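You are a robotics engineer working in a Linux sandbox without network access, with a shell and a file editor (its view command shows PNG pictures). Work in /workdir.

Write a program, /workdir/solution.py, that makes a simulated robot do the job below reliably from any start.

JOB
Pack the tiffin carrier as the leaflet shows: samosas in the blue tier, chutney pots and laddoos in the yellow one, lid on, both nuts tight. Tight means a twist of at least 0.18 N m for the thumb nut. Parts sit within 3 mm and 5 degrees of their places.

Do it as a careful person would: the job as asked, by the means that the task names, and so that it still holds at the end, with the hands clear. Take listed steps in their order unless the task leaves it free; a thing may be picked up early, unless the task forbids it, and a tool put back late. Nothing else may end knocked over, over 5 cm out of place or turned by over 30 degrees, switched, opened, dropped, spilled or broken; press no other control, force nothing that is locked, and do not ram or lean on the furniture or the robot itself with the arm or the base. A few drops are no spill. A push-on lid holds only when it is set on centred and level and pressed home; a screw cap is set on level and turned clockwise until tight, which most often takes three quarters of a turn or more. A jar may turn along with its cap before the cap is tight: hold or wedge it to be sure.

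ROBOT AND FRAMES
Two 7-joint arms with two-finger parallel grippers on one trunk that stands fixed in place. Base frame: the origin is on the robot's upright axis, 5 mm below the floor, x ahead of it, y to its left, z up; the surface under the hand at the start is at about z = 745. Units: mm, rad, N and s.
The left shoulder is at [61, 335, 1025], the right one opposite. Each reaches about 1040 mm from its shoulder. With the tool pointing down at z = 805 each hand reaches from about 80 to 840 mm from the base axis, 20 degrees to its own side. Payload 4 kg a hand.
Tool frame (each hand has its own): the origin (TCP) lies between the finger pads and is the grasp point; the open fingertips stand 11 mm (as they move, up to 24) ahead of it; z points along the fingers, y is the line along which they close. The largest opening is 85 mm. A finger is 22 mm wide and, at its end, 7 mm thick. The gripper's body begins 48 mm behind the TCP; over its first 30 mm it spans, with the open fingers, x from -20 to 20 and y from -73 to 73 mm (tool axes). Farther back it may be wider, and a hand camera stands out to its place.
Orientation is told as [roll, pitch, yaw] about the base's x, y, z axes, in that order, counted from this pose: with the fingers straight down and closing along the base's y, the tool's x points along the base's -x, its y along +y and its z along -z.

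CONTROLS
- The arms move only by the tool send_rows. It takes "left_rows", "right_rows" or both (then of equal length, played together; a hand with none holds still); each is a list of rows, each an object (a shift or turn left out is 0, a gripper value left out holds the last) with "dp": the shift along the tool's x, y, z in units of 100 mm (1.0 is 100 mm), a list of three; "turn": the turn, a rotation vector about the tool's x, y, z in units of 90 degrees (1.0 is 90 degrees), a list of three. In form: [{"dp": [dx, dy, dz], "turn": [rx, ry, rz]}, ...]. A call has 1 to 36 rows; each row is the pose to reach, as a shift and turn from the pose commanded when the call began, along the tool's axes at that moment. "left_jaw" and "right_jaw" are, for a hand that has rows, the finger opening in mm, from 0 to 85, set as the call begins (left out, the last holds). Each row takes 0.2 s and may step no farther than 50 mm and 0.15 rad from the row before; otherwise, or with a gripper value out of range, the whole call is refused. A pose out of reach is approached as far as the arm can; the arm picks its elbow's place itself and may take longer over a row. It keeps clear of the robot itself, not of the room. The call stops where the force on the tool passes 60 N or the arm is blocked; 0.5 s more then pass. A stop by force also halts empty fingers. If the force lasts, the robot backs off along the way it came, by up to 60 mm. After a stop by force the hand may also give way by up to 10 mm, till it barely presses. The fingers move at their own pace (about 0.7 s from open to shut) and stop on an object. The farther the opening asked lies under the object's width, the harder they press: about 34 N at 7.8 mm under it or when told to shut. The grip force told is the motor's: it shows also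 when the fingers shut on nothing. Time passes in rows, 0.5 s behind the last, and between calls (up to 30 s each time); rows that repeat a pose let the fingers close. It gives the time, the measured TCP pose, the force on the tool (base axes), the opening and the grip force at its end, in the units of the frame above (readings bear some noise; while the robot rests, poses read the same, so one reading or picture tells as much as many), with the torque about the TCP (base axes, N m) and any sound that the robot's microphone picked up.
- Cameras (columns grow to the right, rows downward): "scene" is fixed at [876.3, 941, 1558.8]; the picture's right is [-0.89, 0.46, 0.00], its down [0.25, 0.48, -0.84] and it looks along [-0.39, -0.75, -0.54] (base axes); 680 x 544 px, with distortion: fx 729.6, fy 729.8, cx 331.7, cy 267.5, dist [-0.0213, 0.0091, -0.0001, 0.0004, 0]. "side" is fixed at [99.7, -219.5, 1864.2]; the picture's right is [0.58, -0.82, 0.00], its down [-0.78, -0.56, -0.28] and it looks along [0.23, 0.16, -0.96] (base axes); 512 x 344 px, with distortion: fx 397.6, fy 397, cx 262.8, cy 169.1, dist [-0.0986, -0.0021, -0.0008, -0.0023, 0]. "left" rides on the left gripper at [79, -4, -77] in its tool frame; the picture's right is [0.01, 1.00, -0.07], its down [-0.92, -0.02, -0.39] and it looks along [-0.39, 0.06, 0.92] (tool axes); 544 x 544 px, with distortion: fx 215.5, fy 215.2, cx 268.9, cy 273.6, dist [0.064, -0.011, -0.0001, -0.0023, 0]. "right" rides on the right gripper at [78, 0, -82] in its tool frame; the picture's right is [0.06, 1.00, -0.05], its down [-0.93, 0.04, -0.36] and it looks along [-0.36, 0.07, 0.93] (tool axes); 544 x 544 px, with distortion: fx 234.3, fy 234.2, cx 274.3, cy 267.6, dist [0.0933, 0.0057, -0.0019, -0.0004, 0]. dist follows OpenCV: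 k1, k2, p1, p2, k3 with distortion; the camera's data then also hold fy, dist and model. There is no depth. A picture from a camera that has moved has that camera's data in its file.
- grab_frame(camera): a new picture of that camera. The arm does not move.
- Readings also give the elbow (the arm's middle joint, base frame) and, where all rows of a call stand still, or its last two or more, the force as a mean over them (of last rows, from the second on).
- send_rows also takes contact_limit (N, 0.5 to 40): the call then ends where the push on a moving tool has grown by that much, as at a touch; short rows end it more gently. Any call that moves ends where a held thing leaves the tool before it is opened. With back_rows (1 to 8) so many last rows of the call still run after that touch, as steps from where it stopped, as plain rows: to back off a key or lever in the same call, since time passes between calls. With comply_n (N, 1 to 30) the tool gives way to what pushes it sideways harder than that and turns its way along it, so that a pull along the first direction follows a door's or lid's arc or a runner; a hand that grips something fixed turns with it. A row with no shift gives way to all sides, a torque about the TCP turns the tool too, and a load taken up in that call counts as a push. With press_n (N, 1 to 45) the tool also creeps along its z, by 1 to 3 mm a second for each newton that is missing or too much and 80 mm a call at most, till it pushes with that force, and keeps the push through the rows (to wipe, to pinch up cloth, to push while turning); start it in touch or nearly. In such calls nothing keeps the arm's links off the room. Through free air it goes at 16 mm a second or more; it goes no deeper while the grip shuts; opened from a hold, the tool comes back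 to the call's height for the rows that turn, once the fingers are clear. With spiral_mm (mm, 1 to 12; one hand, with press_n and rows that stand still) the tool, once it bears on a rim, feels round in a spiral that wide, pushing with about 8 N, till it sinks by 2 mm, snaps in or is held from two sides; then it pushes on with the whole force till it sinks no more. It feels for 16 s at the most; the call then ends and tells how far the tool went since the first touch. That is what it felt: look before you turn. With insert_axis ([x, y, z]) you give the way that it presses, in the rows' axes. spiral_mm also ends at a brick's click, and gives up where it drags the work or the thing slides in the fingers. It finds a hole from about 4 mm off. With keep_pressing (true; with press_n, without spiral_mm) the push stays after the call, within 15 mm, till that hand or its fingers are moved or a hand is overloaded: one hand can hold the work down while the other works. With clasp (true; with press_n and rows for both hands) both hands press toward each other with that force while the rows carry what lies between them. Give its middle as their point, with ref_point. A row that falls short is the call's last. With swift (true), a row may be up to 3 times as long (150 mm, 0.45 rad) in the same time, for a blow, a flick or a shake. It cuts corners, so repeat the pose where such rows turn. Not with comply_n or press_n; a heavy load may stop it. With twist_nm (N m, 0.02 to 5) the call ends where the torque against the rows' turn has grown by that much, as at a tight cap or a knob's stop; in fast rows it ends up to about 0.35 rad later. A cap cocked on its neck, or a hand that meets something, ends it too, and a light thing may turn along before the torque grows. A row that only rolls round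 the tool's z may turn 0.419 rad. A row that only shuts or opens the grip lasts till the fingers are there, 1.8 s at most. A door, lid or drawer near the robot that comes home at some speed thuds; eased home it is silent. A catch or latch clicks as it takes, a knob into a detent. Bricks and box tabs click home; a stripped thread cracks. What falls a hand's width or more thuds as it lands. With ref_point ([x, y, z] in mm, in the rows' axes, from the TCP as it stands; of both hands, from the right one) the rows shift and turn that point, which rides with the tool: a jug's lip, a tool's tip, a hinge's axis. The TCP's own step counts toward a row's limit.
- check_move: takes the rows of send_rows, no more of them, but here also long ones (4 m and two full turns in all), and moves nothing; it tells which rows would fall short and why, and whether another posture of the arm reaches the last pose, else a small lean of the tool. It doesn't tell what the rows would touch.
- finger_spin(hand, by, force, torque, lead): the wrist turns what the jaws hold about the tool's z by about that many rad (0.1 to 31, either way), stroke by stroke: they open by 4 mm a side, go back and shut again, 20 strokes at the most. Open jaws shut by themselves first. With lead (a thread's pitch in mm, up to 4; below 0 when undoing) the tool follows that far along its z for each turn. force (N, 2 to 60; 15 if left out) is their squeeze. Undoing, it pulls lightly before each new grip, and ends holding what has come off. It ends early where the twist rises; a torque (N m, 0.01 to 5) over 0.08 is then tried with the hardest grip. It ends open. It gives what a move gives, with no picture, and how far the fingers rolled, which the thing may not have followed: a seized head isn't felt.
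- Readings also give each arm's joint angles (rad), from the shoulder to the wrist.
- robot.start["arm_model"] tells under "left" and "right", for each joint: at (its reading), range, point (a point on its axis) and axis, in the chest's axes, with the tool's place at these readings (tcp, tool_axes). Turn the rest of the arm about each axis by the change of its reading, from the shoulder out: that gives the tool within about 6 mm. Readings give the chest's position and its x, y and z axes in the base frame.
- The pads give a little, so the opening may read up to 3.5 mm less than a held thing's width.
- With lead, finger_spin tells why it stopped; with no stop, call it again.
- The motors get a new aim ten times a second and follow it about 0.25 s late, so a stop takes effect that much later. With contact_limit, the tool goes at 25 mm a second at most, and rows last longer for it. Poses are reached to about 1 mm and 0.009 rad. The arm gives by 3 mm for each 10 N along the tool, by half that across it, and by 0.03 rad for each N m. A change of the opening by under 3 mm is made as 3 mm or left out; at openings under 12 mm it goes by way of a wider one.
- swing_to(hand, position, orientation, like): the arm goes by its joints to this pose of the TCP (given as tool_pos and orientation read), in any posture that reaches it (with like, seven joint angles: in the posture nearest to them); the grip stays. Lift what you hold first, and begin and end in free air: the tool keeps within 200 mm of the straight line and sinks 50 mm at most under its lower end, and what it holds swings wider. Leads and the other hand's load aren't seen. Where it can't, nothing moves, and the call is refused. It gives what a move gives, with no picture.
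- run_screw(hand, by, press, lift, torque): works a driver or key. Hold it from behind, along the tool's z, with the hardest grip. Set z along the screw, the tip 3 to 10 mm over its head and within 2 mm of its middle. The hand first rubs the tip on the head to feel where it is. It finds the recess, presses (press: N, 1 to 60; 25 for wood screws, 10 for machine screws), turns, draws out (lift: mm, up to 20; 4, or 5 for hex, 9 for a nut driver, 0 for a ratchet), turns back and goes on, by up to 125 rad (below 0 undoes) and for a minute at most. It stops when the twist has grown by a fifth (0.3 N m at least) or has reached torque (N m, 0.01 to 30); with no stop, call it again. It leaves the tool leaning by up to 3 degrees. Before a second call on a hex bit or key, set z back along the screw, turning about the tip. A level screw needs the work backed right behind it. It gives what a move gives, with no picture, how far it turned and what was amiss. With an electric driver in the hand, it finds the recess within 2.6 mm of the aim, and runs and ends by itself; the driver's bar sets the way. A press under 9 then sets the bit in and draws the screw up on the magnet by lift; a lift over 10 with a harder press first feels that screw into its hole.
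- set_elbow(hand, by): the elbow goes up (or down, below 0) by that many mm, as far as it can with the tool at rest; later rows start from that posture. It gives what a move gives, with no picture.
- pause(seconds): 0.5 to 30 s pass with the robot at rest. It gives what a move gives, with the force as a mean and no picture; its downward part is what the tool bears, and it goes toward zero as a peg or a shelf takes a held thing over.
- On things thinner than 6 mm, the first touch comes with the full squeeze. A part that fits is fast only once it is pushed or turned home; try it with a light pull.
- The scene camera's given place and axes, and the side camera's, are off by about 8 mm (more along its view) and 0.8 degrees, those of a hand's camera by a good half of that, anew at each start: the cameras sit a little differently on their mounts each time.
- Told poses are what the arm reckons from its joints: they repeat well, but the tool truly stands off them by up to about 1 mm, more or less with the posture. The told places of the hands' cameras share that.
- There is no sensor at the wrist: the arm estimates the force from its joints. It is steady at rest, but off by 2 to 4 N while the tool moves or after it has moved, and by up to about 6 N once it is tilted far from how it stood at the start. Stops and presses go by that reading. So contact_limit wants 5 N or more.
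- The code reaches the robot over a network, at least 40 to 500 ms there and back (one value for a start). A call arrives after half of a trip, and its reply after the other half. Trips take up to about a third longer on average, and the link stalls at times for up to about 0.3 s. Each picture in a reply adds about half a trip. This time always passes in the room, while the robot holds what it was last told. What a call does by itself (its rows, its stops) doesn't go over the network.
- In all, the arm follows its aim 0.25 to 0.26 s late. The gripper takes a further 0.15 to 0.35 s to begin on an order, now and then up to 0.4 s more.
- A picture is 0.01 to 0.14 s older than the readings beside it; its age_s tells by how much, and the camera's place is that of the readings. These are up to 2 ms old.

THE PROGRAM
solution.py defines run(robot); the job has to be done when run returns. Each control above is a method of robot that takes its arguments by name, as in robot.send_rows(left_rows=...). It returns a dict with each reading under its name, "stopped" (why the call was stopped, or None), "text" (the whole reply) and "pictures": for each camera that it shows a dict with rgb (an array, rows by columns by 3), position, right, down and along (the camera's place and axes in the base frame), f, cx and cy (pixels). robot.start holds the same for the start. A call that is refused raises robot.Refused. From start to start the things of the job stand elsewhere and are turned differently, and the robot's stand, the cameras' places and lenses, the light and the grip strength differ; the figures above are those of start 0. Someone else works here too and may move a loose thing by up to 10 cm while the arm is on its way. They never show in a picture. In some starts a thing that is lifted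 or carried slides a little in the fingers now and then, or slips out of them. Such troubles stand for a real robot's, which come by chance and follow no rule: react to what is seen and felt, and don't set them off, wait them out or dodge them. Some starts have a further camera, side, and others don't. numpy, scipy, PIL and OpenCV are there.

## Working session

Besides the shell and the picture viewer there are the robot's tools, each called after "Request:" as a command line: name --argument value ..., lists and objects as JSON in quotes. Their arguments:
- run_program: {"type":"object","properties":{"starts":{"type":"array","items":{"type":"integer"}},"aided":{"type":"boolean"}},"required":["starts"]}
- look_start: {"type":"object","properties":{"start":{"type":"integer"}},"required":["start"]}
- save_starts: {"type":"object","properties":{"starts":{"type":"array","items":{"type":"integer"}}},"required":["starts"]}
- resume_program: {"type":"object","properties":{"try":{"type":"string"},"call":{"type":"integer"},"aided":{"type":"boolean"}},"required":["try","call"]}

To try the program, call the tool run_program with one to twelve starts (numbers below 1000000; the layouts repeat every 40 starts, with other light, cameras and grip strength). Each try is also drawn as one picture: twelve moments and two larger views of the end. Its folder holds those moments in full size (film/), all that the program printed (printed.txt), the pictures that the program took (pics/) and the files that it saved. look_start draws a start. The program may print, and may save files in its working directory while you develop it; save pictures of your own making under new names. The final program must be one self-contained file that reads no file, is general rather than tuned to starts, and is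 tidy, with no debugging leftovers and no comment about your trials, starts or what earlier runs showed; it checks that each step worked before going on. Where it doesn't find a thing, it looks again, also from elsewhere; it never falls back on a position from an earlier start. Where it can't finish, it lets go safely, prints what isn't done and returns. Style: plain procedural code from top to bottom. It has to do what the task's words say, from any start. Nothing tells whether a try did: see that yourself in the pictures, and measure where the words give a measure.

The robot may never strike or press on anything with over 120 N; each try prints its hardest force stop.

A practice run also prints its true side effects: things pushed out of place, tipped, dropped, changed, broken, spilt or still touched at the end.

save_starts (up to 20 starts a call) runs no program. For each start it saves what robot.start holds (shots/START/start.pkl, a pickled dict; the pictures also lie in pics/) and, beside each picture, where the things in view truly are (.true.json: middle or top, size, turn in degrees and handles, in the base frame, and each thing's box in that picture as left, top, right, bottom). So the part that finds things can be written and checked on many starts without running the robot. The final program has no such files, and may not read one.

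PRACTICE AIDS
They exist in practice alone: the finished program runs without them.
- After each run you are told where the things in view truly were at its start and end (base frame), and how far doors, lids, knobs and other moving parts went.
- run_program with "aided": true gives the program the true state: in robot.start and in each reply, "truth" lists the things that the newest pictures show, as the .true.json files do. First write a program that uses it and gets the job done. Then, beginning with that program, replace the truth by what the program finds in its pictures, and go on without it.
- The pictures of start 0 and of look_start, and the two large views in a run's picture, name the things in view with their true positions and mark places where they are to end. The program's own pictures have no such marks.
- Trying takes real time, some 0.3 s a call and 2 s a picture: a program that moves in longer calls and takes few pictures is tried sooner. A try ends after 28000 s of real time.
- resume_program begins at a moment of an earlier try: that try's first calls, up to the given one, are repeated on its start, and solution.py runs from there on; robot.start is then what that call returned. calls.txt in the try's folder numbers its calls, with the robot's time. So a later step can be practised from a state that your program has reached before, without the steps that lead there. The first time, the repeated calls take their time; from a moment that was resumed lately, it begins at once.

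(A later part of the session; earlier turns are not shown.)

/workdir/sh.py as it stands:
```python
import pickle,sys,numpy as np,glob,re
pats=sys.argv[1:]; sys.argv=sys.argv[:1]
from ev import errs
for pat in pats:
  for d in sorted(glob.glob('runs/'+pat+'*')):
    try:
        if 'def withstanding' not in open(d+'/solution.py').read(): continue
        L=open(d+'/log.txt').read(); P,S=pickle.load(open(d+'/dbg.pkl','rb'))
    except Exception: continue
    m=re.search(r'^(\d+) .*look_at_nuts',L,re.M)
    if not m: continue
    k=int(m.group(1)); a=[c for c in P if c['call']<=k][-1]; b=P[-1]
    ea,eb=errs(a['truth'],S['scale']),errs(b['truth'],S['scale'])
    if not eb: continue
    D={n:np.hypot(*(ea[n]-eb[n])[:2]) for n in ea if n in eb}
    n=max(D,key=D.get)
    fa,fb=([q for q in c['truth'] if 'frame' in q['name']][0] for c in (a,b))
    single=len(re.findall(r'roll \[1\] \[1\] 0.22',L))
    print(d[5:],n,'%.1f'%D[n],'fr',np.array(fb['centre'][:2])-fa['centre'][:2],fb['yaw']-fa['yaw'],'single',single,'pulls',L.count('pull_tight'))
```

Request:
run_program --starts '[42,82,122,86,89,130,97,125,133,136,139,120]' --aided true

```text
start 42: the program ran to its end; ended at 2213 s after 1259 calls; force stops 0; side effects: none; picture: runs/058_start42/film.png
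truly, at the start (base frame, mm): tiffin frame middle [555.0, -103.0, 794.0], turned -95.0 degrees; blue tier middle [599.0, 239.0, 761.0], turned -109.0 degrees; yellow tier middle [584.0, -441.0, 761.0], turned 33.0 degrees; samosa middle [415.0, 59.0, 752.0], turned 168.0 degrees; samosa middle [430.0, -44.0, 752.0], turned -15.0 degrees; samosa middle [388.0, -141.0, 752.0], turned 13.0 degrees; samosa middle [405.0, -240.0, 752.0], turned -170.0 degrees; chutney pot middle [525.0, 65.0, 757.0], turned -158.0 degrees; laddoo middle [596.0, 58.0, 757.0], turned -153.0 degrees; chutney pot middle [392.0, 243.0, 757.0], turned -88.0 degrees; laddoo middle [439.0, 311.0, 750.0], turned -175.0 degrees; tiffin lid middle [360.0, -409.0, 761.0], turned -111.0 degrees; thumb nut middle [374.0, 120.0, 748.0], turned 138.0 degrees; thumb nut middle [629.0, -166.0, 748.0], turned 99.0 degrees; grey pastry board middle [479.0, -118.0, 737.0], turned -91.0 degrees; tiffin carrier leaflet middle [838.0, 6.0, 861.0], turned -93.0 degrees
truly, at the end (base frame, mm): tiffin frame middle [542.0, -87.0, 794.0], turned -95.0 degrees; blue tier middle [542.0, -87.0, 769.0], turned -95.0 degrees; yellow tier middle [542.0, -87.0, 809.0], turned 85.0 degrees; samosa middle [568.0, -56.0, 763.0], turned 71.0 degrees; samosa middle [519.0, -53.0, 763.0], turned -79.0 degrees; samosa middle [570.0, -116.0, 763.0], turned -21.0 degrees; samosa middle [515.0, -117.0, 763.0], turned -109.0 degrees; chutney pot middle [570.0, -121.0, 808.0], turned -159.0 degrees; laddoo middle [509.0, -116.0, 808.0], turned -163.0 degrees; chutney pot middle [513.0, -54.0, 808.0], turned -100.0 degrees; laddoo middle [573.0, -58.0, 808.0], turned -35.0 degrees; tiffin lid middle [541.0, -87.0, 848.0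], turned -95.0 degrees; thumb nut middle [550.0, -1.0, 841.0], turned 8.0 degrees; thumb nut middle [533.0, -173.0, 841.0], turned 18.0 degrees; grey pastry board middle [479.0, -118.0, 737.0], turned -91.0 degrees
The tiffin carrier is packed and both nuts are tight.
cpu 29 (-510.0, 32) (709.9, 863) {'elbow!': 6, 'set_down': 2, 'settle': 19, 'locate!': 1}

start 82: the program ran to its end; ended at 1647 s after 1137 calls; force stops 0; side effects: none; picture: runs/058_start82/film.png
truly, at the start (base frame, mm): tiffin frame middle [555.0, -103.0, 794.0], turned -95.0 degrees; blue tier middle [599.0, 239.0, 761.0], turned -109.0 degrees; yellow tier middle [584.0, -441.0, 761.0], turned 33.0 degrees; samosa middle [415.0, 59.0, 752.0], turned 168.0 degrees; samosa middle [430.0, -44.0, 752.0], turned -15.0 degrees; samosa middle [388.0, -141.0, 752.0], turned 13.0 degrees; samosa middle [405.0, -240.0, 752.0], turned -170.0 degrees; chutney pot middle [525.0, 65.0, 757.0], turned -158.0 degrees; laddoo middle [596.0, 58.0, 757.0], turned -153.0 degrees; chutney pot middle [392.0, 243.0, 757.0], turned -88.0 degrees; laddoo middle [450.0, 312.0, 749.0], turned -164.0 degrees; tiffin lid middle [360.0, -409.0, 761.0], turned -111.0 degrees; thumb nut middle [374.0, 120.0, 748.0], turned 138.0 degrees; thumb nut middle [629.0, -166.0, 748.0], turned 99.0 degrees; grey pastry board middle [479.0, -118.0, 737.0], turned -91.0 degrees
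truly, at the end (base frame, mm): tiffin frame middle [545.0, -89.0, 794.0], turned -96.0 degrees; blue tier middle [545.0, -89.0, 769.0], turned -96.0 degrees; yellow tier middle [544.0, -90.0, 809.0], turned 84.0 degrees; samosa middle [571.0, -61.0, 763.0], turned 68.0 degrees; samosa middle [523.0, -56.0, 763.0], turned -81.0 degrees; samosa middle [573.0, -117.0, 763.0], turned -21.0 degrees; samosa middle [518.0, -117.0, 763.0], turned -110.0 degrees; chutney pot middle [572.0, -124.0, 808.0], turned -157.0 degrees; laddoo middle [510.0, -118.0, 808.0], turned 178.0 degrees; chutney pot middle [517.0, -56.0, 808.0], turned -99.0 degrees; laddoo middle [577.0, -62.0, 808.0], turned 24.0 degrees; tiffin lid middle [545.0, -88.0, 848.0], turned -96.0 degrees; thumb nut middle [553.0, -3.0, 841.0], turned 9.0 degrees; thumb nut middle [537.0, -175.0, 841.0], turned 29.0 degrees; grey pastry board middle [479.0, -118.0, 737.0], turned -91.0 degrees
The tiffin carrier is packed and both nuts are tight.
cpu 30 (-489.9, 1124) (726.1, 868) {'elbow!': 6, 'set_down': 3, 'settle': 15, 'locate!': 1, 'unwind': 1}

start 122: the program ran to its end; ended at 1610 s after 975 calls; force stops 0; side effects: none; picture: runs/058_start122/film.png
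truly, at the start (base frame, mm): tiffin frame middle [555.0, -103.0, 794.0], turned -95.0 degrees; blue tier middle [599.0, 239.0, 761.0], turned -109.0 degrees; yellow tier middle [584.0, -441.0, 761.0], turned 33.0 degrees; samosa middle [415.0, 59.0, 752.0], turned 168.0 degrees; samosa middle [430.0, -44.0, 752.0], turned -15.0 degrees; samosa middle [388.0, -141.0, 752.0], turned 13.0 degrees; samosa middle [405.0, -240.0, 752.0], turned -170.0 degrees; chutney pot middle [525.0, 65.0, 757.0], turned -158.0 degrees; laddoo middle [596.0, 58.0, 757.0], turned -153.0 degrees; chutney pot middle [392.0, 243.0, 757.0], turned -88.0 degrees; laddoo middle [439.0, 319.0, 749.0], turned -168.0 degrees; tiffin lid middle [360.0, -409.0, 761.0], turned -111.0 degrees; thumb nut middle [374.0, 120.0, 748.0], turned 138.0 degrees; thumb nut middle [629.0, -166.0, 748.0], turned 99.0 degrees; grey pastry board middle [479.0, -118.0, 737.0], turned -91.0 degrees; tiffin carrier leaflet middle [838.0, 6.0, 861.0], turned -93.0 degrees
truly, at the end (base frame, mm): tiffin frame middle [545.0, -90.0, 794.0], turned -94.0 degrees; blue tier middle [544.0, -91.0, 769.0], turned -94.0 degrees; yellow tier middle [544.0, -90.0, 809.0], turned 85.0 degrees; samosa middle [519.0, -120.0, 763.0], turned -110.0 degrees; samosa middle [523.0, -57.0, 763.0], turned -80.0 degrees; samosa middle [574.0, -119.0, 763.0], turned -20.0 degrees; samosa middle [577.0, -69.0, 763.0], turned -171.0 degrees; chutney pot middle [573.0, -123.0, 808.0], turned -159.0 degrees; laddoo middle [512.0, -117.0, 808.0], turned -173.0 degrees; chutney pot middle [516.0, -57.0, 808.0], turned -111.0 degrees; laddoo middle [577.0, -62.0, 808.0], turned -35.0 degrees; tiffin lid middle [545.0, -89.0, 848.0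], turned -94.0 degrees; thumb nut middle [551.0, -4.0, 841.0], turned 39.0 degrees; thumb nut middle [538.0, -176.0, 841.0], turned 28.0 degrees; grey pastry board middle [479.0, -118.0, 737.0], turned -91.0 degrees
The tiffin carrier is packed and both nuts are tight.
cpu 29 (-498.1, 32) (697.1, 593) {'elbow!': 8, 'set_down': 3, 'settle': 17, 'locate!': 1, 'look_round': 1, 'put_into_carrier!': 1}

start 86: the program ran to its end; ended at 1400 s after 970 calls; force stops 0; side effects: none; picture: runs/058_start86/film.png
truly, at the start (base frame, mm): tiffin frame middle [538.0, 45.0, 804.0], turned -79.0 degrees; blue tier middle [419.0, -238.0, 771.0], turned 46.0 degrees; yellow tier middle [624.0, -209.0, 771.0], turned -77.0 degrees; samosa middle [374.0, 159.0, 762.0], turned 55.0 degrees; samosa middle [307.0, 188.0, 762.0], turned 95.0 degrees; samosa middle [359.0, -60.0, 762.0], turned -143.0 degrees; samosa middle [335.0, 108.0, 762.0], turned -100.0 degrees; chutney pot middle [413.0, 425.0, 764.0], turned -54.0 degrees; laddoo middle [279.0, 441.0, 760.0], turned -29.0 degrees; chutney pot middle [365.0, 295.0, 767.0], turned -23.0 degrees; laddoo middle [405.0, 257.0, 767.0], turned 3.0 degrees; tiffin lid middle [524.0, 300.0, 771.0], turned 98.0 degrees; thumb nut middle [320.0, 2.0, 758.0], turned -133.0 degrees; thumb nut middle [616.0, 187.0, 758.0], turned -42.0 degrees; grey pastry board middle [475.0, 27.0, 748.0], turned -82.0 degrees; tiffin carrier leaflet middle [811.0, 156.0, 881.0], turned -96.0 degrees
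truly, at the end (base frame, mm): tiffin frame middle [538.0, 46.0, 804.0], turned -80.0 degrees; blue tier middle [537.0, 45.0, 779.0], turned 100.0 degrees; yellow tier middle [537.0, 46.0, 818.0], turned -80.0 degrees; samosa middle [572.0, 25.0, 773.0], turned -6.0 degrees; samosa middle [499.0, 73.0, 773.0], turned 56.0 degrees; samosa middle [563.0, 76.0, 773.0], turned -154.0 degrees; samosa middle [520.0, 11.0, 773.0], turned -98.0 degrees; chutney pot middle [572.0, 22.0, 818.0], turned 83.0 degrees; laddoo middle [512.0, 11.0, 818.0], turned -10.0 degrees; chutney pot middle [502.0, 72.0, 818.0], turned -44.0 degrees; laddoo middle [561.0, 81.0, 818.0], turned 32.0 degrees; tiffin lid middle [538.0, 46.0, 858.0], turned 100.0 degrees; thumb nut middle [523.0, 131.0, 851.0], turned -157.0 degrees; thumb nut middle [552.0, -39.0, 851.0], turned -134.0 degrees; grey pastry board middle [475.0, 28.0, 748.0], turned -82.0 degrees
The tiffin carrier is packed and both nuts are tight.
cpu 28 (-435.3, 746) (549.1, 617) {'settle': 15, 'locate!': 1, 'pick_up!': 1, 'set_down': 3, 'elbow!': 2}

start 89: the program ran to its end; ended at 1618 s after 1038 calls; force stops 0; side effects: none; picture: runs/058_start89/film.png
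truly, at the start (base frame, mm): tiffin frame middle [421.0, -118.0, 797.0], turned -106.0 degrees; blue tier middle [289.0, -413.0, 765.0], turned -79.0 degrees; yellow tier middle [556.0, -421.0, 765.0], turned 82.0 degrees; samosa middle [299.0, -45.0, 755.0], turned 19.0 degrees; samosa middle [551.0, -3.0, 755.0], turned 131.0 degrees; samosa middle [236.0, -133.0, 755.0], turned 95.0 degrees; samosa middle [266.0, -224.0, 755.0], turned -159.0 degrees; chutney pot middle [296.0, 86.0, 761.0], turned -101.0 degrees; laddoo middle [341.0, 249.0, 760.0], turned -145.0 degrees; chutney pot middle [261.0, 13.0, 761.0], turned 139.0 degrees; laddoo middle [268.0, 282.0, 760.0], turned -69.0 degrees; tiffin lid middle [489.0, 203.0, 764.0], turned 90.0 degrees; thumb nut middle [551.0, -251.0, 752.0], turned 45.0 degrees; thumb nut middle [370.0, -237.0, 752.0], turned 83.0 degrees; grey pastry board middle [390.0, -105.0, 741.0], turned -88.0 degrees; tiffin carrier leaflet middle [750.0, -91.0, 877.0], turned -87.0 degrees
truly, at the end (base frame, mm): tiffin frame middle [422.0, -116.0, 797.0], turned -107.0 degrees; blue tier middle [422.0, -116.0, 772.0], turned -107.0 degrees; yellow tier middle [422.0, -116.0, 811.0], turned 73.0 degrees; samosa middle [444.0, -149.0, 766.0], turned -32.0 degrees; samosa middle [400.0, -85.0, 766.0], turned 150.0 degrees; chutney pot middle [401.0, -78.0, 810.0], turned -100.0 degrees; laddoo middle [384.0, -136.0, 810.0], turned 154.0 degrees; chutney pot middle [442.0, -154.0, 810.0], turned 37.0 degrees; laddoo middle [459.0, -97.0, 810.0], turned -89.0 degrees; tiffin lid middle [423.0, -117.0, 849.0], turned 73.0 degrees; thumb nut middle [397.0, -197.0, 843.0], turned 7.0 degrees; thumb nut middle [446.0, -36.0, 843.0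], turned 87.0 degrees; grey pastry board middle [391.0, -104.0, 741.0], turned -88.0 degrees; tiffin carrier leaflet middle [750.0, -91.0, 877.0], turned -87.0 degrees
The tiffin carrier is packed and both nuts are tight.
cpu 37 (-527.8, 361) (389.0, 763) {'elbow!': 11, 'settle': 21, 'locate!': 2, 'pick_up!': 1, 'search': 1, 'set_down': 2}

start 130: the program ran to its end; ended at 1503 s after 895 calls; force stops 0; side effects: none; picture: runs/058_start130/film.png
truly, at the start (base frame, mm): tiffin frame middle [729.0, -94.0, 808.0], turned -97.0 degrees; blue tier middle [583.0, -344.0, 773.0], turned 15.0 degrees; yellow tier middle [830.0, -414.0, 773.0], turned 163.0 degrees; samosa middle [640.0, 76.0, 763.0], turned 164.0 degrees; samosa middle [593.0, -16.0, 763.0], turned -159.0 degrees; samosa middle [804.0, -295.0, 763.0], turned -153.0 degrees; samosa middle [566.0, -189.0, 763.0], turned 91.0 degrees; chutney pot middle [687.0, 304.0, 766.0], turned 60.0 degrees; laddoo middle [699.0, 162.0, 769.0], turned 64.0 degrees; chutney pot middle [638.0, 194.0, 769.0], turned -136.0 degrees; laddoo middle [644.0, 140.0, 769.0], turned -113.0 degrees; tiffin lid middle [814.0, 153.0, 773.0], turned -137.0 degrees; thumb nut middle [567.0, 192.0, 760.0], turned -173.0 degrees; thumb nut middle [755.0, -211.0, 760.0], turned 11.0 degrees; grey pastry board middle [695.0, -83.0, 748.0], turned -96.0 degrees
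truly, at the end (base frame, mm): tiffin frame middle [589.0, -20.0, 808.0], turned -62.0 degrees; blue tier middle [590.0, -20.0, 781.0], turned 118.0 degrees; yellow tier middle [590.0, -20.0, 822.0], turned -62.0 degrees; samosa middle [542.0, -4.0, 775.0], turned 72.0 degrees; samosa middle [627.0, -38.0, 775.0], turned 131.0 degrees; chutney pot middle [634.0, -33.0, 822.0], turned -121.0 degrees; laddoo middle [603.0, 23.0, 822.0], turned -48.0 degrees; chutney pot middle [546.0, -6.0, 822.0], turned -81.0 degrees; laddoo middle [576.0, -63.0, 822.0], turned -91.0 degrees; tiffin lid middle [589.0, -20.0, 863.0], turned 117.0 degrees; thumb nut middle [547.0, 60.0, 856.0], turned -99.0 degrees; thumb nut middle [631.0, -99.0, 856.0], turned 145.0 degrees
The tiffin carrier is packed and both nuts are tight.
cpu 30 (-489.9, 32) (434.0, 11) {'elbow!': 3, 'set_down': 5, 'settle': 16, 'look_round': 1, 'pick_up!': 2, 'locate!': 1}

start 97: the program ran to its end; ended at 2274 s after 1533 calls; force stops 0; side effects: none; picture: runs/058_start97/film.png
truly, at the start (base frame, mm): tiffin frame middle [648.0, -176.0, 812.0], turned -74.0 degrees; blue tier middle [734.0, -450.0, 778.0], turned 71.0 degrees; yellow tier middle [545.0, -439.0, 778.0], turned 61.0 degrees; samosa middle [564.0, -7.0, 768.0], turned 45.0 degrees; samosa middle [479.0, -76.0, 768.0], turned 160.0 degrees; samosa middle [478.0, 41.0, 768.0], turned 19.0 degrees; samosa middle [479.0, -234.0, 768.0], turned 34.0 degrees; chutney pot middle [555.0, 238.0, 771.0], turned -129.0 degrees; laddoo middle [763.0, -57.0, 773.0], turned 126.0 degrees; chutney pot middle [434.0, 210.0, 774.0], turned 26.0 degrees; laddoo middle [513.0, 179.0, 773.0], turned 64.0 degrees; tiffin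 lid middle [673.0, 105.0, 777.0], turned 54.0 degrees; thumb nut middle [779.0, -194.0, 765.0], turned 176.0 degrees; thumb nut middle [589.0, -314.0, 765.0], turned -4.0 degrees; grey pastry board middle [607.0, -165.0, 754.0], turned -83.0 degrees
truly, at the end (base frame, mm): tiffin frame middle [508.0, -124.0, 812.0], turned -73.0 degrees; blue tier middle [508.0, -124.0, 786.0], turned 107.0 degrees; yellow tier middle [508.0, -123.0, 827.0], turned 107.0 degrees; samosa middle [542.0, -149.0, 780.0], turned 121.0 degrees; samosa middle [475.0, -99.0, 780.0], turned -60.0 degrees; samosa middle [532.0, -90.0, 780.0], turned -145.0 degrees; samosa middle [495.0, -163.0, 780.0], turned -87.0 degrees; laddoo middle [487.0, -163.0, 826.0], turned 107.0 degrees; tiffin lid middle [508.0, -124.0, 868.0], turned 107.0 degrees; thumb nut middle [481.0, -38.0, 861.0], turned 177.0 degrees; thumb nut middle [535.0, -209.0, 861.0], turned 110.0 degrees; grey pastry board middle [607.0, -165.0, 754.0], turned -83.0 degrees
The tiffin carrier is packed and both nuts are tight.
cpu 32 (-517.0, 32) (445.0, 11) {'elbow!': 6, 'set_down': 6, 'settle': 15}

start 125: the program ran to its end; ended at 1254 s after 886 calls; force stops 0; side effects: none; picture: runs/058_start125/film.png
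truly, at the start (base frame, mm): tiffin frame middle [591.0, -16.0, 803.0], turned 170.0 degrees; blue tier middle [380.0, -284.0, 769.0], turned 122.0 degrees; yellow tier middle [569.0, -322.0, 769.0], turned 35.0 degrees; samosa middle [334.0, 91.0, 759.0], turned 107.0 degrees; samosa middle [401.0, 27.0, 759.0], turned -177.0 degrees; samosa middle [412.0, -86.0, 759.0], turned 35.0 degrees; samosa middle [364.0, -146.0, 759.0], turned -59.0 degrees; chutney pot middle [321.0, 164.0, 764.0], turned 17.0 degrees; laddoo middle [403.0, 367.0, 756.0], turned -150.0 degrees; chutney pot middle [353.0, 247.0, 764.0], turned -11.0 degrees; laddoo middle [304.0, 350.0, 756.0], turned 34.0 degrees; tiffin lid middle [529.0, 146.0, 768.0], turned -107.0 degrees; thumb nut middle [597.0, -175.0, 756.0], turned 30.0 degrees; thumb nut middle [526.0, -199.0, 756.0], turned 44.0 degrees; grey pastry board middle [454.0, -39.0, 744.0], turned -89.0 degrees; tiffin carrier leaflet middle [793.0, -40.0, 864.0], turned -91.0 degrees
truly, at the end (base frame, mm): tiffin frame middle [569.0, -21.0, 803.0], turned -119.0 degrees; blue tier middle [569.0, -20.0, 777.0], turned 61.0 degrees; yellow tier middle [568.0, -21.0, 818.0], turned 61.0 degrees; samosa middle [607.0, -2.0, 771.0], turned 43.0 degrees; samosa middle [552.0, 17.0, 771.0], turned 135.0 degrees; samosa middle [575.0, -61.0, 771.0], turned 76.0 degrees; samosa middle [527.0, -27.0, 771.0], turned -13.0 degrees; chutney pot middle [556.0, 23.0, 817.0], turned 5.0 degrees; laddoo middle [526.0, -33.0, 817.0], turned 175.0 degrees; chutney pot middle [581.0, -64.0, 817.0], turned -47.0 degrees; laddoo middle [612.0, -9.0, 817.0], turned 1.0 degrees; tiffin lid middle [568.0, -21.0, 859.0], turned -119.0 degrees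; thumb nut middle [612.0, 57.0, 852.0], turned 26.0 degrees; thumb nut middle [525.0, -99.0, 852.0], turned 74.0 degrees; grey pastry board middle [454.0, -39.0, 744.0], turned -89.0 degrees
The tiffin carrier is packed and both nuts are tight.
cpu 28 (-506.0, 35) (467.2, 2) {'elbow!': 5, 'set_down': 1, 'settle': 17}

start 133: the program ran to its end; ended at 1460 s after 907 calls; force stops 0; side effects: none; picture: runs/058_start133/film.png
truly, at the start (base frame, mm): tiffin frame middle [489.0, -157.0, 804.0], turned -93.0 degrees; blue tier middle [561.0, 82.0, 771.0], turned -66.0 degrees; yellow tier middle [561.0, -506.0, 771.0], turned 173.0 degrees; samosa middle [341.0, -48.0, 761.0], turned -149.0 degrees; samosa middle [315.0, -120.0, 761.0], turned 77.0 degrees; samosa middle [632.0, -99.0, 761.0], turned -112.0 degrees; samosa middle [339.0, -293.0, 761.0], turned -113.0 degrees; chutney pot middle [345.0, 43.0, 766.0], turned -168.0 degrees; laddoo middle [446.0, 37.0, 766.0], turned 121.0 degrees; chutney pot middle [462.0, 231.0, 762.0], turned 136.0 degrees; laddoo middle [302.0, 205.0, 766.0], turned -151.0 degrees; tiffin lid middle [369.0, -431.0, 770.0], turned 103.0 degrees; thumb nut middle [383.0, 178.0, 758.0], turned -65.0 degrees; thumb nut middle [617.0, -273.0, 758.0], turned 152.0 degrees; grey pastry board middle [460.0, -171.0, 747.0], turned -90.0 degrees; tiffin carrier leaflet middle [803.0, -158.0, 874.0], turned -86.0 degrees
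truly, at the end (base frame, mm): tiffin frame middle [489.0, -155.0, 804.0], turned -94.0 degrees; blue tier middle [489.0, -154.0, 778.0], turned -94.0 degrees; yellow tier middle [489.0, -154.0, 818.0], turned -94.0 degrees; samosa middle [454.0, -176.0, 773.0], turned 12.0 degrees; samosa middle [514.0, -124.0, 773.0], turned 71.0 degrees; samosa middle [509.0, -187.0, 773.0], turned 104.0 degrees; samosa middle [467.0, -120.0, 773.0], turned -78.0 degrees; chutney pot middle [518.0, -188.0, 818.0], turned 114.0 degrees; laddoo middle [522.0, -125.0, 818.0], turned 100.0 degrees; chutney pot middle [461.0, -121.0, 818.0], turned 61.0 degrees; laddoo middle [456.0, -182.0, 817.0], turned -172.0 degrees; tiffin lid middle [489.0, -155.0, 858.0], turned 86.0 degrees; thumb nut middle [495.0, -68.0, 851.0], turned 59.0 degrees; thumb nut middle [483.0, -241.0, 851.0], turned -119.0 degrees; grey pastry board middle [460.0, -171.0, 747.0], turned -90.0 degrees; red tray middle [582.0, 654.0, 752.0], turned -102.0 degrees
The tiffin carrier is packed and both nuts are tight.
cpu 27 (-542.1, 864) (449.1, 11) {'elbow!': 4, 'settle': 15, 'set_down': 1}

start 136: the program ran to its end; ended at 1259 s after 750 calls; force stops 0; side effects: none; picture: runs/058_start136/film.png
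truly, at the start (base frame, mm): tiffin frame middle [562.0, 36.0, 797.0], turned -3.0 degrees; blue tier middle [419.0, -445.0, 764.0], turned -132.0 degrees; yellow tier middle [613.0, -404.0, 764.0], turned 175.0 degrees; samosa middle [346.0, 65.0, 755.0], turned -85.0 degrees; samosa middle [336.0, -9.0, 755.0], turned -12.0 degrees; samosa middle [401.0, -102.0, 755.0], turned 143.0 degrees; samosa middle [378.0, -162.0, 755.0], turned 151.0 degrees; chutney pot middle [333.0, 182.0, 760.0], turned 154.0 degrees; laddoo middle [396.0, 181.0, 760.0], turned -13.0 degrees; chutney pot middle [299.0, 375.0, 752.0], turned 169.0 degrees; laddoo middle [398.0, 264.0, 760.0], turned -149.0 degrees; tiffin lid middle [546.0, 275.0, 764.0], turned 40.0 degrees; thumb nut middle [343.0, 265.0, 752.0], turned 61.0 degrees; thumb nut middle [553.0, -301.0, 752.0], turned 41.0 degrees; grey pastry board middle [471.0, -77.0, 741.0], turned -88.0 degrees
truly, at the end (base frame, mm): tiffin frame middle [548.0, 36.0, 797.0], turned 118.0 degrees; blue tier middle [548.0, 37.0, 772.0], turned -62.0 degrees; yellow tier middle [548.0, 37.0, 811.0], turned -61.0 degrees; samosa middle [513.0, 53.0, 766.0], turned -46.0 degrees; samosa middle [561.0, 84.0, 766.0], turned -15.0 degrees; samosa middle [535.0, -8.0, 766.0], turned 164.0 degrees; samosa middle [594.0, 21.0, 766.0], turned -109.0 degrees; chutney pot middle [589.0, 25.0, 811.0], turned 155.0 degrees; laddoo middle [536.0, -5.0, 810.0], turned -35.0 degrees; chutney pot middle [507.0, 50.0, 811.0], turned 118.0 degrees; laddoo middle [560.0, 77.0, 810.0], turned 116.0 degrees; tiffin lid middle [548.0, 37.0, 850.0], turned -61.0 degrees; thumb nut middle [589.0, -39.0, 843.0], turned 49.0 degrees; thumb nut middle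 [508.0, 111.0, 843.0], turned 64.0 degrees; grey pastry board middle [471.0, -77.0, 741.0], turned -88.0 degrees
The tiffin carrier is packed and both nuts are tight.
cpu 29 (-493.1, 736) (552.9, 2) {'elbow!': 6, 'unwind': 1, 'set_down': 1, 'settle': 15, 'pick_up!': 2}

start 139: the program ran to its end; ended at 1426 s after 874 calls; force stops 0; side effects: none; picture: runs/058_start139/film.png
truly, at the start (base frame, mm): tiffin frame middle [530.0, -181.0, 795.0], turned 1.0 degrees; blue tier middle [362.0, -420.0, 762.0], turned -78.0 degrees; yellow tier middle [558.0, -512.0, 762.0], turned -163.0 degrees; samosa middle [366.0, 48.0, 752.0], turned -29.0 degrees; samosa middle [398.0, -94.0, 752.0], turned -72.0 degrees; samosa middle [347.0, -166.0, 752.0], turned -139.0 degrees; samosa middle [341.0, -224.0, 752.0], turned 127.0 degrees; chutney pot middle [486.0, -73.0, 757.0], turned 178.0 degrees; laddoo middle [488.0, 201.0, 757.0], turned -137.0 degrees; chutney pot middle [389.0, 152.0, 757.0], turned 28.0 degrees; laddoo middle [472.0, 101.0, 757.0], turned -52.0 degrees; tiffin lid middle [598.0, 104.0, 761.0], turned -31.0 degrees; thumb nut middle [334.0, -63.0, 749.0], turned 152.0 degrees; thumb nut middle [587.0, -71.0, 749.0], turned 54.0 degrees; grey pastry board middle [498.0, -153.0, 737.0], turned -95.0 degrees; tiffin carrier leaflet middle [857.0, -118.0, 876.0], turned -88.0 degrees
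truly, at the end (base frame, mm): tiffin frame middle [503.0, -134.0, 795.0], turned 60.0 degrees; blue tier middle [503.0, -133.0, 769.0], turned -120.0 degrees; yellow tier middle [503.0, -133.0, 810.0], turned -120.0 degrees; samosa middle [549.0, -119.0, 763.0], turned -77.0 degrees; samosa middle [515.0, -180.0, 763.0], turned -164.0 degrees; samosa middle [491.0, -85.0, 763.0], turned 16.0 degrees; samosa middle [456.0, -146.0, 763.0], turned 105.0 degrees; chutney pot middle [515.0, -176.0, 809.0], turned -179.0 degrees; laddoo middle [545.0, -122.0, 809.0], turned 150.0 degrees; chutney pot middle [491.0, -90.0, 809.0], turned -12.0 degrees; laddoo middle [461.0, -144.0, 809.0], turned -67.0 degrees; tiffin lid middle [503.0, -134.0, 850.0], turned -120.0 degrees; thumb nut middle [460.0, -210.0, 843.0], turned 94.0 degrees; thumb nut middle [546.0, -57.0, 843.0], turned -51.0 degrees; grey pastry board middle [498.0, -153.0, 737.0], turned -95.0 degrees
The tiffin carrier is packed and both nuts are tight.
cpu 29 (-519.9, 32) (418.9, 11) {'elbow!': 6, 'set_down': 3, 'settle': 15, 'locate!': 1}

start 120: the program ran to its end; ended at 1194 s after 778 calls; force stops 0; side effects: none; picture: runs/058_start120/film.png
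truly, at the start (base frame, mm): tiffin frame middle [513.0, -122.0, 806.0], turned -82.0 degrees; blue tier middle [537.0, -426.0, 772.0], turned -41.0 degrees; yellow tier middle [366.0, -422.0, 772.0], turned 84.0 degrees; samosa middle [333.0, 4.0, 763.0], turned -77.0 degrees; samosa middle [344.0, -71.0, 763.0], turned -90.0 degrees; samosa middle [323.0, 114.0, 763.0], turned -137.0 degrees; samosa middle [339.0, -248.0, 763.0], turned -57.0 degrees; chutney pot middle [416.0, 216.0, 768.0], turned 120.0 degrees; laddoo middle [334.0, 292.0, 760.0], turned -80.0 degrees; chutney pot middle [316.0, 178.0, 768.0], turned -73.0 degrees; laddoo middle [611.0, -20.0, 768.0], turned 145.0 degrees; tiffin lid middle [548.0, 97.0, 772.0], turned -47.0 degrees; thumb nut middle [411.0, -9.0, 760.0], turned 142.0 degrees; thumb nut middle [371.0, -181.0, 760.0], turned -52.0 degrees; grey pastry board middle [461.0, -151.0, 749.0], turned -89.0 degrees; tiffin carrier leaflet middle [795.0, -168.0, 889.0], turned -90.0 degrees
truly, at the end (base frame, mm): tiffin frame middle [512.0, -123.0, 806.0], turned -83.0 degrees; blue tier middle [512.0, -123.0, 780.0], turned -83.0 degrees; yellow tier middle [512.0, -122.0, 820.0], turned 97.0 degrees; samosa middle [493.0, -156.0, 774.0], turned -99.0 degrees; samosa middle [551.0, -153.0, 774.0], turned -128.0 degrees; samosa middle [475.0, -92.0, 774.0], turned 52.0 degrees; chutney pot middle [477.0, -95.0, 819.0], turned 83.0 degrees; laddoo middle [539.0, -88.0, 819.0], turned -104.0 degrees; chutney pot middle [546.0, -148.0, 819.0], turned -53.0 degrees; laddoo middle [487.0, -156.0, 819.0], turned 127.0 degrees; tiffin lid middle [513.0, -122.0, 859.0], turned -82.0 degrees; thumb nut middle [523.0, -208.0, 852.0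], turned 44.0 degrees; thumb nut middle [502.0, -37.0, 852.0], turned -100.0 degrees; grey pastry board middle [461.0, -151.0, 749.0], turned -89.0 degrees; tiffin carrier leaflet middle [795.0, -168.0, 889.0], turned -90.0 degrees
The tiffin carrier is packed and both nuts are tight.
cpu 26 (-503.0, 730) (438.0, 11) {'elbow!': 6, 'settle': 19}
```

```bash
cd /workdir; python3 ev.py 058; python3 sh.py 058 | awk '{printf "%s ",$3}'; echo; grep -E "thud|left the tool|SHORT|blocked|stops so" runs/058*/log.txt | sed 's/  */ /g' | cut -c1-200; cat > /tmp/a.py <<'E'
import glob,re,numpy as np
n=[];L=[]
for f in sorted(glob.glob('runs/058*/log.txt')):
    t=open(f).read()
    for m in re.finditer(r' D(\d\.\d\d) ([L\d. ]+)\n',t):
        s=m.group(2).split(); n.append(sum(a[0]!='L' for a in s)); L.append(float(s[-1].lstrip('L')))
        if n[-1]>16 or len(s)-n[-1]>1: print(f[9:-8],m.group(1),m.group(2).replace('0.','.'))
print(len(n),np.percentile(n,[10,50,90,100]),np.percentile(L,[0,5,25,50,90,100]))
E
python3 /tmp/a.py
```

```text
058_start120 s 1.5/0 s 0.3/1 s 1.4/0 s 1.0/0 c 0.9/0 c 0.7/0 l 0.6/0 l 0.6/0
058_start122 s 1.6/1 s 1.2/2 s 1.9/1 s 0.9/2 c 1.0/0 c 0.7/0 l 1.4/0 l 0.2/0
058_start125 s 1.1/0 s 0.8/1 s 1.3/1 s 2.8/3!! c 0.2/0 c 0.2/0 l 1.1/0 l 1.2/0
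  call 302 s135 [2.3 3.4 1.  0. ] -> [1.5 0.5 1.  0. ]
  call 458 s315 [1.2 2.1 3.  0. ] -> [ 0.7  1.8 -3.   0. ]
058_start130 s 1.6/2 s 1.6/2 s 1.7/0 s 0.8/0 c 0.7/0 c 0.5/0 l 0.7/0 l 0.5/0
058_start133 s 1.6/1 s 1.4/0 s 0.1/1 s 1.1/0 c 1.5/0 c 0.6/0 l 0.4/0 l 0.8/0
058_start136 s 0.3/0 s 1.3/0 s 1.1/1 s 2.6/2 c 0.5/0 c 0.5/0 l 1.0/0 l 1.2/0
058_start139 s 1.4/0 s 1.5/0 s 0.6/1 s 1.3/2 c 0.2/0 c 1.2/0 l 0.3/0 l 0.7/0
058_start42 s 1.4/1 s 1.1/1 s 1.1/1 s 1.3/1 c 1.1/0 c 0.7/0 l 1.0/0 l 0.6/0
  call 1251 s225 [-1.4 -1.   0.   0. ] -> [1.2 0.7 1.  0. ]
058_start82 s 0.9/0 s 0.4/0 s 1.2/1 s 1.2/1 c 0.6/0 c 0.2/0 l 1.1/0 l 0.1/0
058_start86 s 1.4/1 s 1.6/1 s 1.7/3 s 1.0/1 c 0.6/0 c 0.9/0 l 0.6/0 l 0.6/0
058_start89 s 1.1/0 s 0.4/2 s 1.1/0 s 0.5/1 c 0.5/0 c 1.4/0 l 1.3/0 l 0.8/0
  call 389 s225 [ 0.2 -1.7  0.   0. ] -> [-1.   0.9  2.   0. ]
058_start97 s 1.5/2 s 0.9/2 s 1.0/1 s 2.4/3 c 1.3/0 c 0.5/0 l 0.5/0 l 0.7/0
1.1 1.0 1.5 1.3 2.6 1.2 1.4 3.0 1.6 1.3 0.8 1.4 
runs/058_start122/log.txt:774 1126 p149 . r {} [399.6, -217.1, 909.2] F [1.4, -0.8, 0.5] T 0.16 w 0.0 65.2 heard: thud stopped in row 8 (right hand): the held thing left the tool; the commanded pose i
runs/058_start122/log.txt:774 1128 p149 SHORT right [429.2 -80. 909.1] [ 399.6 -217.1 909.2] [ -2.7 -4.7 -127.2] [0.445, 0.293, 0.154, 2.007, -0.054, 0.843, -0.468] True 3.82
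runs/058_start130/log.txt:730 1080 p149 . r {} [752.2, -216.4, 811.7] F [0.3, 0.3, -1.3] T -0.11 w 21.6 0.0 stopped in row 5 (right hand): the held thing left the tool; the commanded pose is now the m
runs/058_start136/log.txt:8 11 p2 SHORT left [ 600. 80. 1070.] [ 613.6 139.1 1069.5] [ 5. -0.4 103.6] [3.067, -0.986, 1.632, 0.782, 1.103, 1.937, 2.396] True 0.30
runs/058_start82/log.txt:741 942 p114 SHORT left [405.6 144.5 909.4] [415.7 147.9 901.1] [1.3 6.3 0.2] [-0.187, 0.597, -0.976, 1.855, 0.578, 1.011, -1.501] True 4.10
start120 0.70 .0 .0 .0 .3 L.31 .3 L.50
start122 0.40 .7 .3 .3 .3 .3 .3 .0 .2 .1 .1 .1 .1 .1 .1 .1 .1 2.6 L2.30
start133 0.25 .9 .7 1.0 L.40 .7 .3 2.1 L1.66
start133 0.55 .3 .6 .4 .2 .1 .4 .2 .1 .2 .4 .2 .1 .5 .2 .1 .0 .1 1.7 L1.41
start136 0.40 .6 L.26 .5 L.29 .4 L.37
start139 1.00 .4 .4 .2 .3 .5 .2 .1 .0 .1 .2 .0 .1 .2 .4 .0 .2 .0 .1 .0 .0 1.4 L1.27
start42 0.25 .3 .4 .5 .6 .9 L.34 .3 .2 .4 .3 .6 .8 L.60
start42 0.40 .4 .4 .3 .3 .5 .6 .3 .3 .4 .5 .5 .3 .2 .1 .5 .4 .9 L.67
start42 0.25 .3 .8 L.37 .7 L.59
start42 1.00 .3 .1 .1 .0 .1 .2 .0 .0 .2 .1 .2 .2 .5 .3 .4 .3 .1 .2 .1 .8 L.67
start42 1.15 .5 L.03 .2 .1 .1 .2 .4 .1 .2 .1 .2 .1 .2 .2 .1 .0 .2 .1 .1 .1 .1 .1 .8 L.57
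start82 0.55 .8 .6 .5 .3 .2 .6 .6 .2 .3 .4 .0 .0 .0 .1 .0 .1 .1 1.4 L1.16
start82 1.15 .2 .3 L.14 .0 .1 .1 .1 .1 .1 .1 .1 .1 1.3 L1.49
start89 0.55 .4 L.27 .3 .6 L.33 .4 .2 .5 .4 .3 .2 .2 .1 .1 .0 .1 .1 .0 .1 .0 .1 .7 L.46
start97 0.85 .1 .2 .5 L.43 .2 .4 .3 .3 .0 .1 .1 .1 .0 .1 .0 .1 .1 .1 .0 .1 .6 L.69
start97 1.30 .0 .1 .0 .5 .2 .3 .2 .3 .4 .2 .1 .1 .1 .0 .1 .1 .0 .1 .1 .1 .3 .5 L.39 .6 .4 .1 .4 .4 .4 .1 .1 .4 .7 L.39 .4 .2 .3 .5 .2 .5 .3 .0 .6 .4 .5 .4 .2 .6 .5 .3 1.0 L.67
start97 0.85 .1 .0 .1 .5 .4 .3 .2 .4 .2 .3 .0 .1 .1 .0 .1 .1 .1 .1 .0 .7 L.60
114 [ 1.   3.  15.4 49. ] [0.37   0.49   0.7375 1.15   1.954  3.23  ]
```

```bash
cd /workdir && for s in 125 136 97; do echo == $s; awk '/>pack samosa/{f=1} />pack pot/{f=0} f' runs/058_start$s/log.txt | grep -E "inspect |nudge =|locate samosa.*P E" | sed 's/\[ */[/g; s/  */ /g; s/ \]/]/g' | tail -11 | cut -c1-170; done
```

```text
== 125
360 461 p73 inspect right = True [1.3 2.3 -1.2]- [-1. -0.1 -0.2]P [-0.9 -0.7 -0.9]P [1.1 0.7 -0.5]P
460 570 p76 locate samosa[557.5 22. 760.5] y-14.2 t0.0 s0.95P E[0.4 -0.3 0.3 -0.2 0.] [2] = True 
460 570 p76 locate samosa[582.3 -60.2 760.7] y47.2 t0.0 s0.93P E[0.6 -0.9 0.5 0.2 0.] [2] = True 
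460 570 p76 locate samosa[527.3 -32.7 760.8] y77.9 t0.0 s0.95P E[0.5 -1. 0.6 -0.1 0.] [2] = True 
460 570 p76 inspect right = True [0.4 1.8 -0.6]P [-1.2 0.1 -0.6]P [-0.7 -0.6 -0.5]P [1.2 0.7 -0.4]P
460 570 p76 nudge = True 0.1 0.0 0.0 0.1 0.1 0.0 0.1 0.1 0.1 0.1 0.2 0.1 0.1 0.5
464 574 p78 locate samosa[612.4 -3.7 760.1] y14.2 t0.0 s0.89P E[0.3 -0.5 -0.1 0.2 0.] [2] = True 
464 574 p78 locate samosa[558. 22.1 760.3] y-14.2 t0.0 s0.94P E[0.9 -0.1 0. -0.2 0.] [2] = True 
464 574 p78 locate samosa[582.6 -60. 760.7] y46.8 t0.0 s0.93P E[0.9 -0.7 0.5 -0.2 0.] [2] = True 
464 574 p78 locate samosa[527.6 -32.6 760.5] y77.8 t0.0 s0.91P E[0.8 -0.8 0.3 -0.2 0.] [2] = True 
464 574 p78 inspect right = True [0.6 1.8 -0.9]P [-1.4 0. -0.8]P [-0.6 -0.5 -0.3]P [1.2 0.9 -0.6]P
== 136
254 382 p58 locate samosa[509.9 48.6 755.9] y44.0 t0.0 s0.91P E[0.9 -0.5 0.1 0. 0.] [2] = True 
254 382 p58 inspect right = True [-0.8 0.5 -1.2]P [-1.2 -0.4 -1.]P [0.6 0.8 -0.6]P REL aim[0.2 -0.1 -11.3] fall[-1.2 0.4 11.9]
292 431 p67 locate samosa[538.5 -2.9 755.8] y134.1 t0.0 s0.88P E[2. -0.2 0.1 0.1 0.] [2] = True 
292 431 p67 locate samosa[510.8 48.5 756.9] y44.0 t0.0 s0.86P E[1.8 -0.6 1.2 0. 0.] [2] = True 
292 431 p67 locate samosa[560.6 77.8 756.3] y75.3 t0.0 s0.88P E[1.1 -0.8 0.6 0.3 0.] [2] = True 
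292 431 p67 inspect right = True [-1. 0.3 -0.8]P [0.2 -1.6 0.3]P [-1.3 -0.7 0.3]P [0.8 0.9 -0.3]P REL aim[0.2 -0.2 -9.6] fall[-1.2 1.4 9.3]
297 438 p69 locate samosa[537.8 -3.2 755.2] y134.1 t0.0 s0.95P E[1.2 -0.5 -0.5 0.1 0.] [2] = True 
297 438 p69 locate samosa[589.2 22.9 755.4] y101.1 t0.0 s0.92P E[0.5 -1. -0.3 0.1 0.] [2] = True 
297 438 p69 locate samosa[509.7 48.7 755.6] y43.8 t0.0 s0.92P E[0.7 -0.4 -0.1 -0.2 0.] [2] = True 
297 438 p69 locate samosa[559.9 78. 754.9] y74.9 t0.0 s0.90P E[0.3 -0.5 -0.8 -0.1 0.] [2] = True 
297 438 p69 inspect right = True [-0.7 0.6 -1.3]P [0.8 -1.8 -1.1]P [-1. -0.6 -0.9]P [1. 1. -1.6]P
== 97
364 546 p73 locate samosa[532.7 -84.2 770.] y-56.2 t0.0 s0.90P E[-0. -0.1 0.8 -0.2 0.] [2] = True 
364 546 p73 inspect right = True [-0.3 1. 0.1]P [0.1 -1.4 -0.3]P [-0.7 -0.4 -0.2]P REL aim[0.6 -0.2 -9.2] fall[-0.8 1.2 9.1]
439 645 p82 locate samosa[491.8 -161.4 769.5] y-117.1 t0.0 s0.93P E[-0.3 -0.1 0.3 -0.1 0.] [2] = True 
439 645 p82 locate samosa[550. -144.1 769.4] y90.4 t0.0 s0.90P E[0.9 1. 0.2 0.4 0.] [2] = True 
439 645 p82 locate samosa[532.6 -83.9 769.2] y-55.9 t0.0 s0.92P E[-0.1 0.2 0. 0.1 0.] [2] = True 
439 645 p82 inspect right = True [0. 1.2 -0.5]P [0.3 -1.3 -0.6]P [-0.5 -0.6 -0.7]P [0.1 -1.6 0.3]P REL aim[0.4 0.2 -12.] fall[-1.4 1.2 11.7]
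443 649 p84 locate samosa[492. -161.4 769.2] y-117.1 t0.0 s0.94P E[-0.1 -0.1 -0. -0.1 0.] [2] = True 
443 649 p84 locate samosa[550. -144.3 769.4] y90.3 t0.0 s0.93P E[0.9 0.8 0.2 0.3 0.] [2] = True 
443 649 p84 locate samosa[532.6 -84. 769.2] y-56.1 t0.0 s0.91P E[-0.1 0.1 0. -0.1 0.] [2] = True 
443 649 p84 locate samosa[473.4 -99.5 770.] y149.0 t0.0 s0.93P E[0.6 0.3 0.8 0. 0.] [2] = True 
443 649 p84 inspect right = True [-0. 1.3 -0.7]P [0.2 -1.5 -0.5]P [-0.7 -0.5 -0.7]P [0.3 -1.8 0.1]P
```

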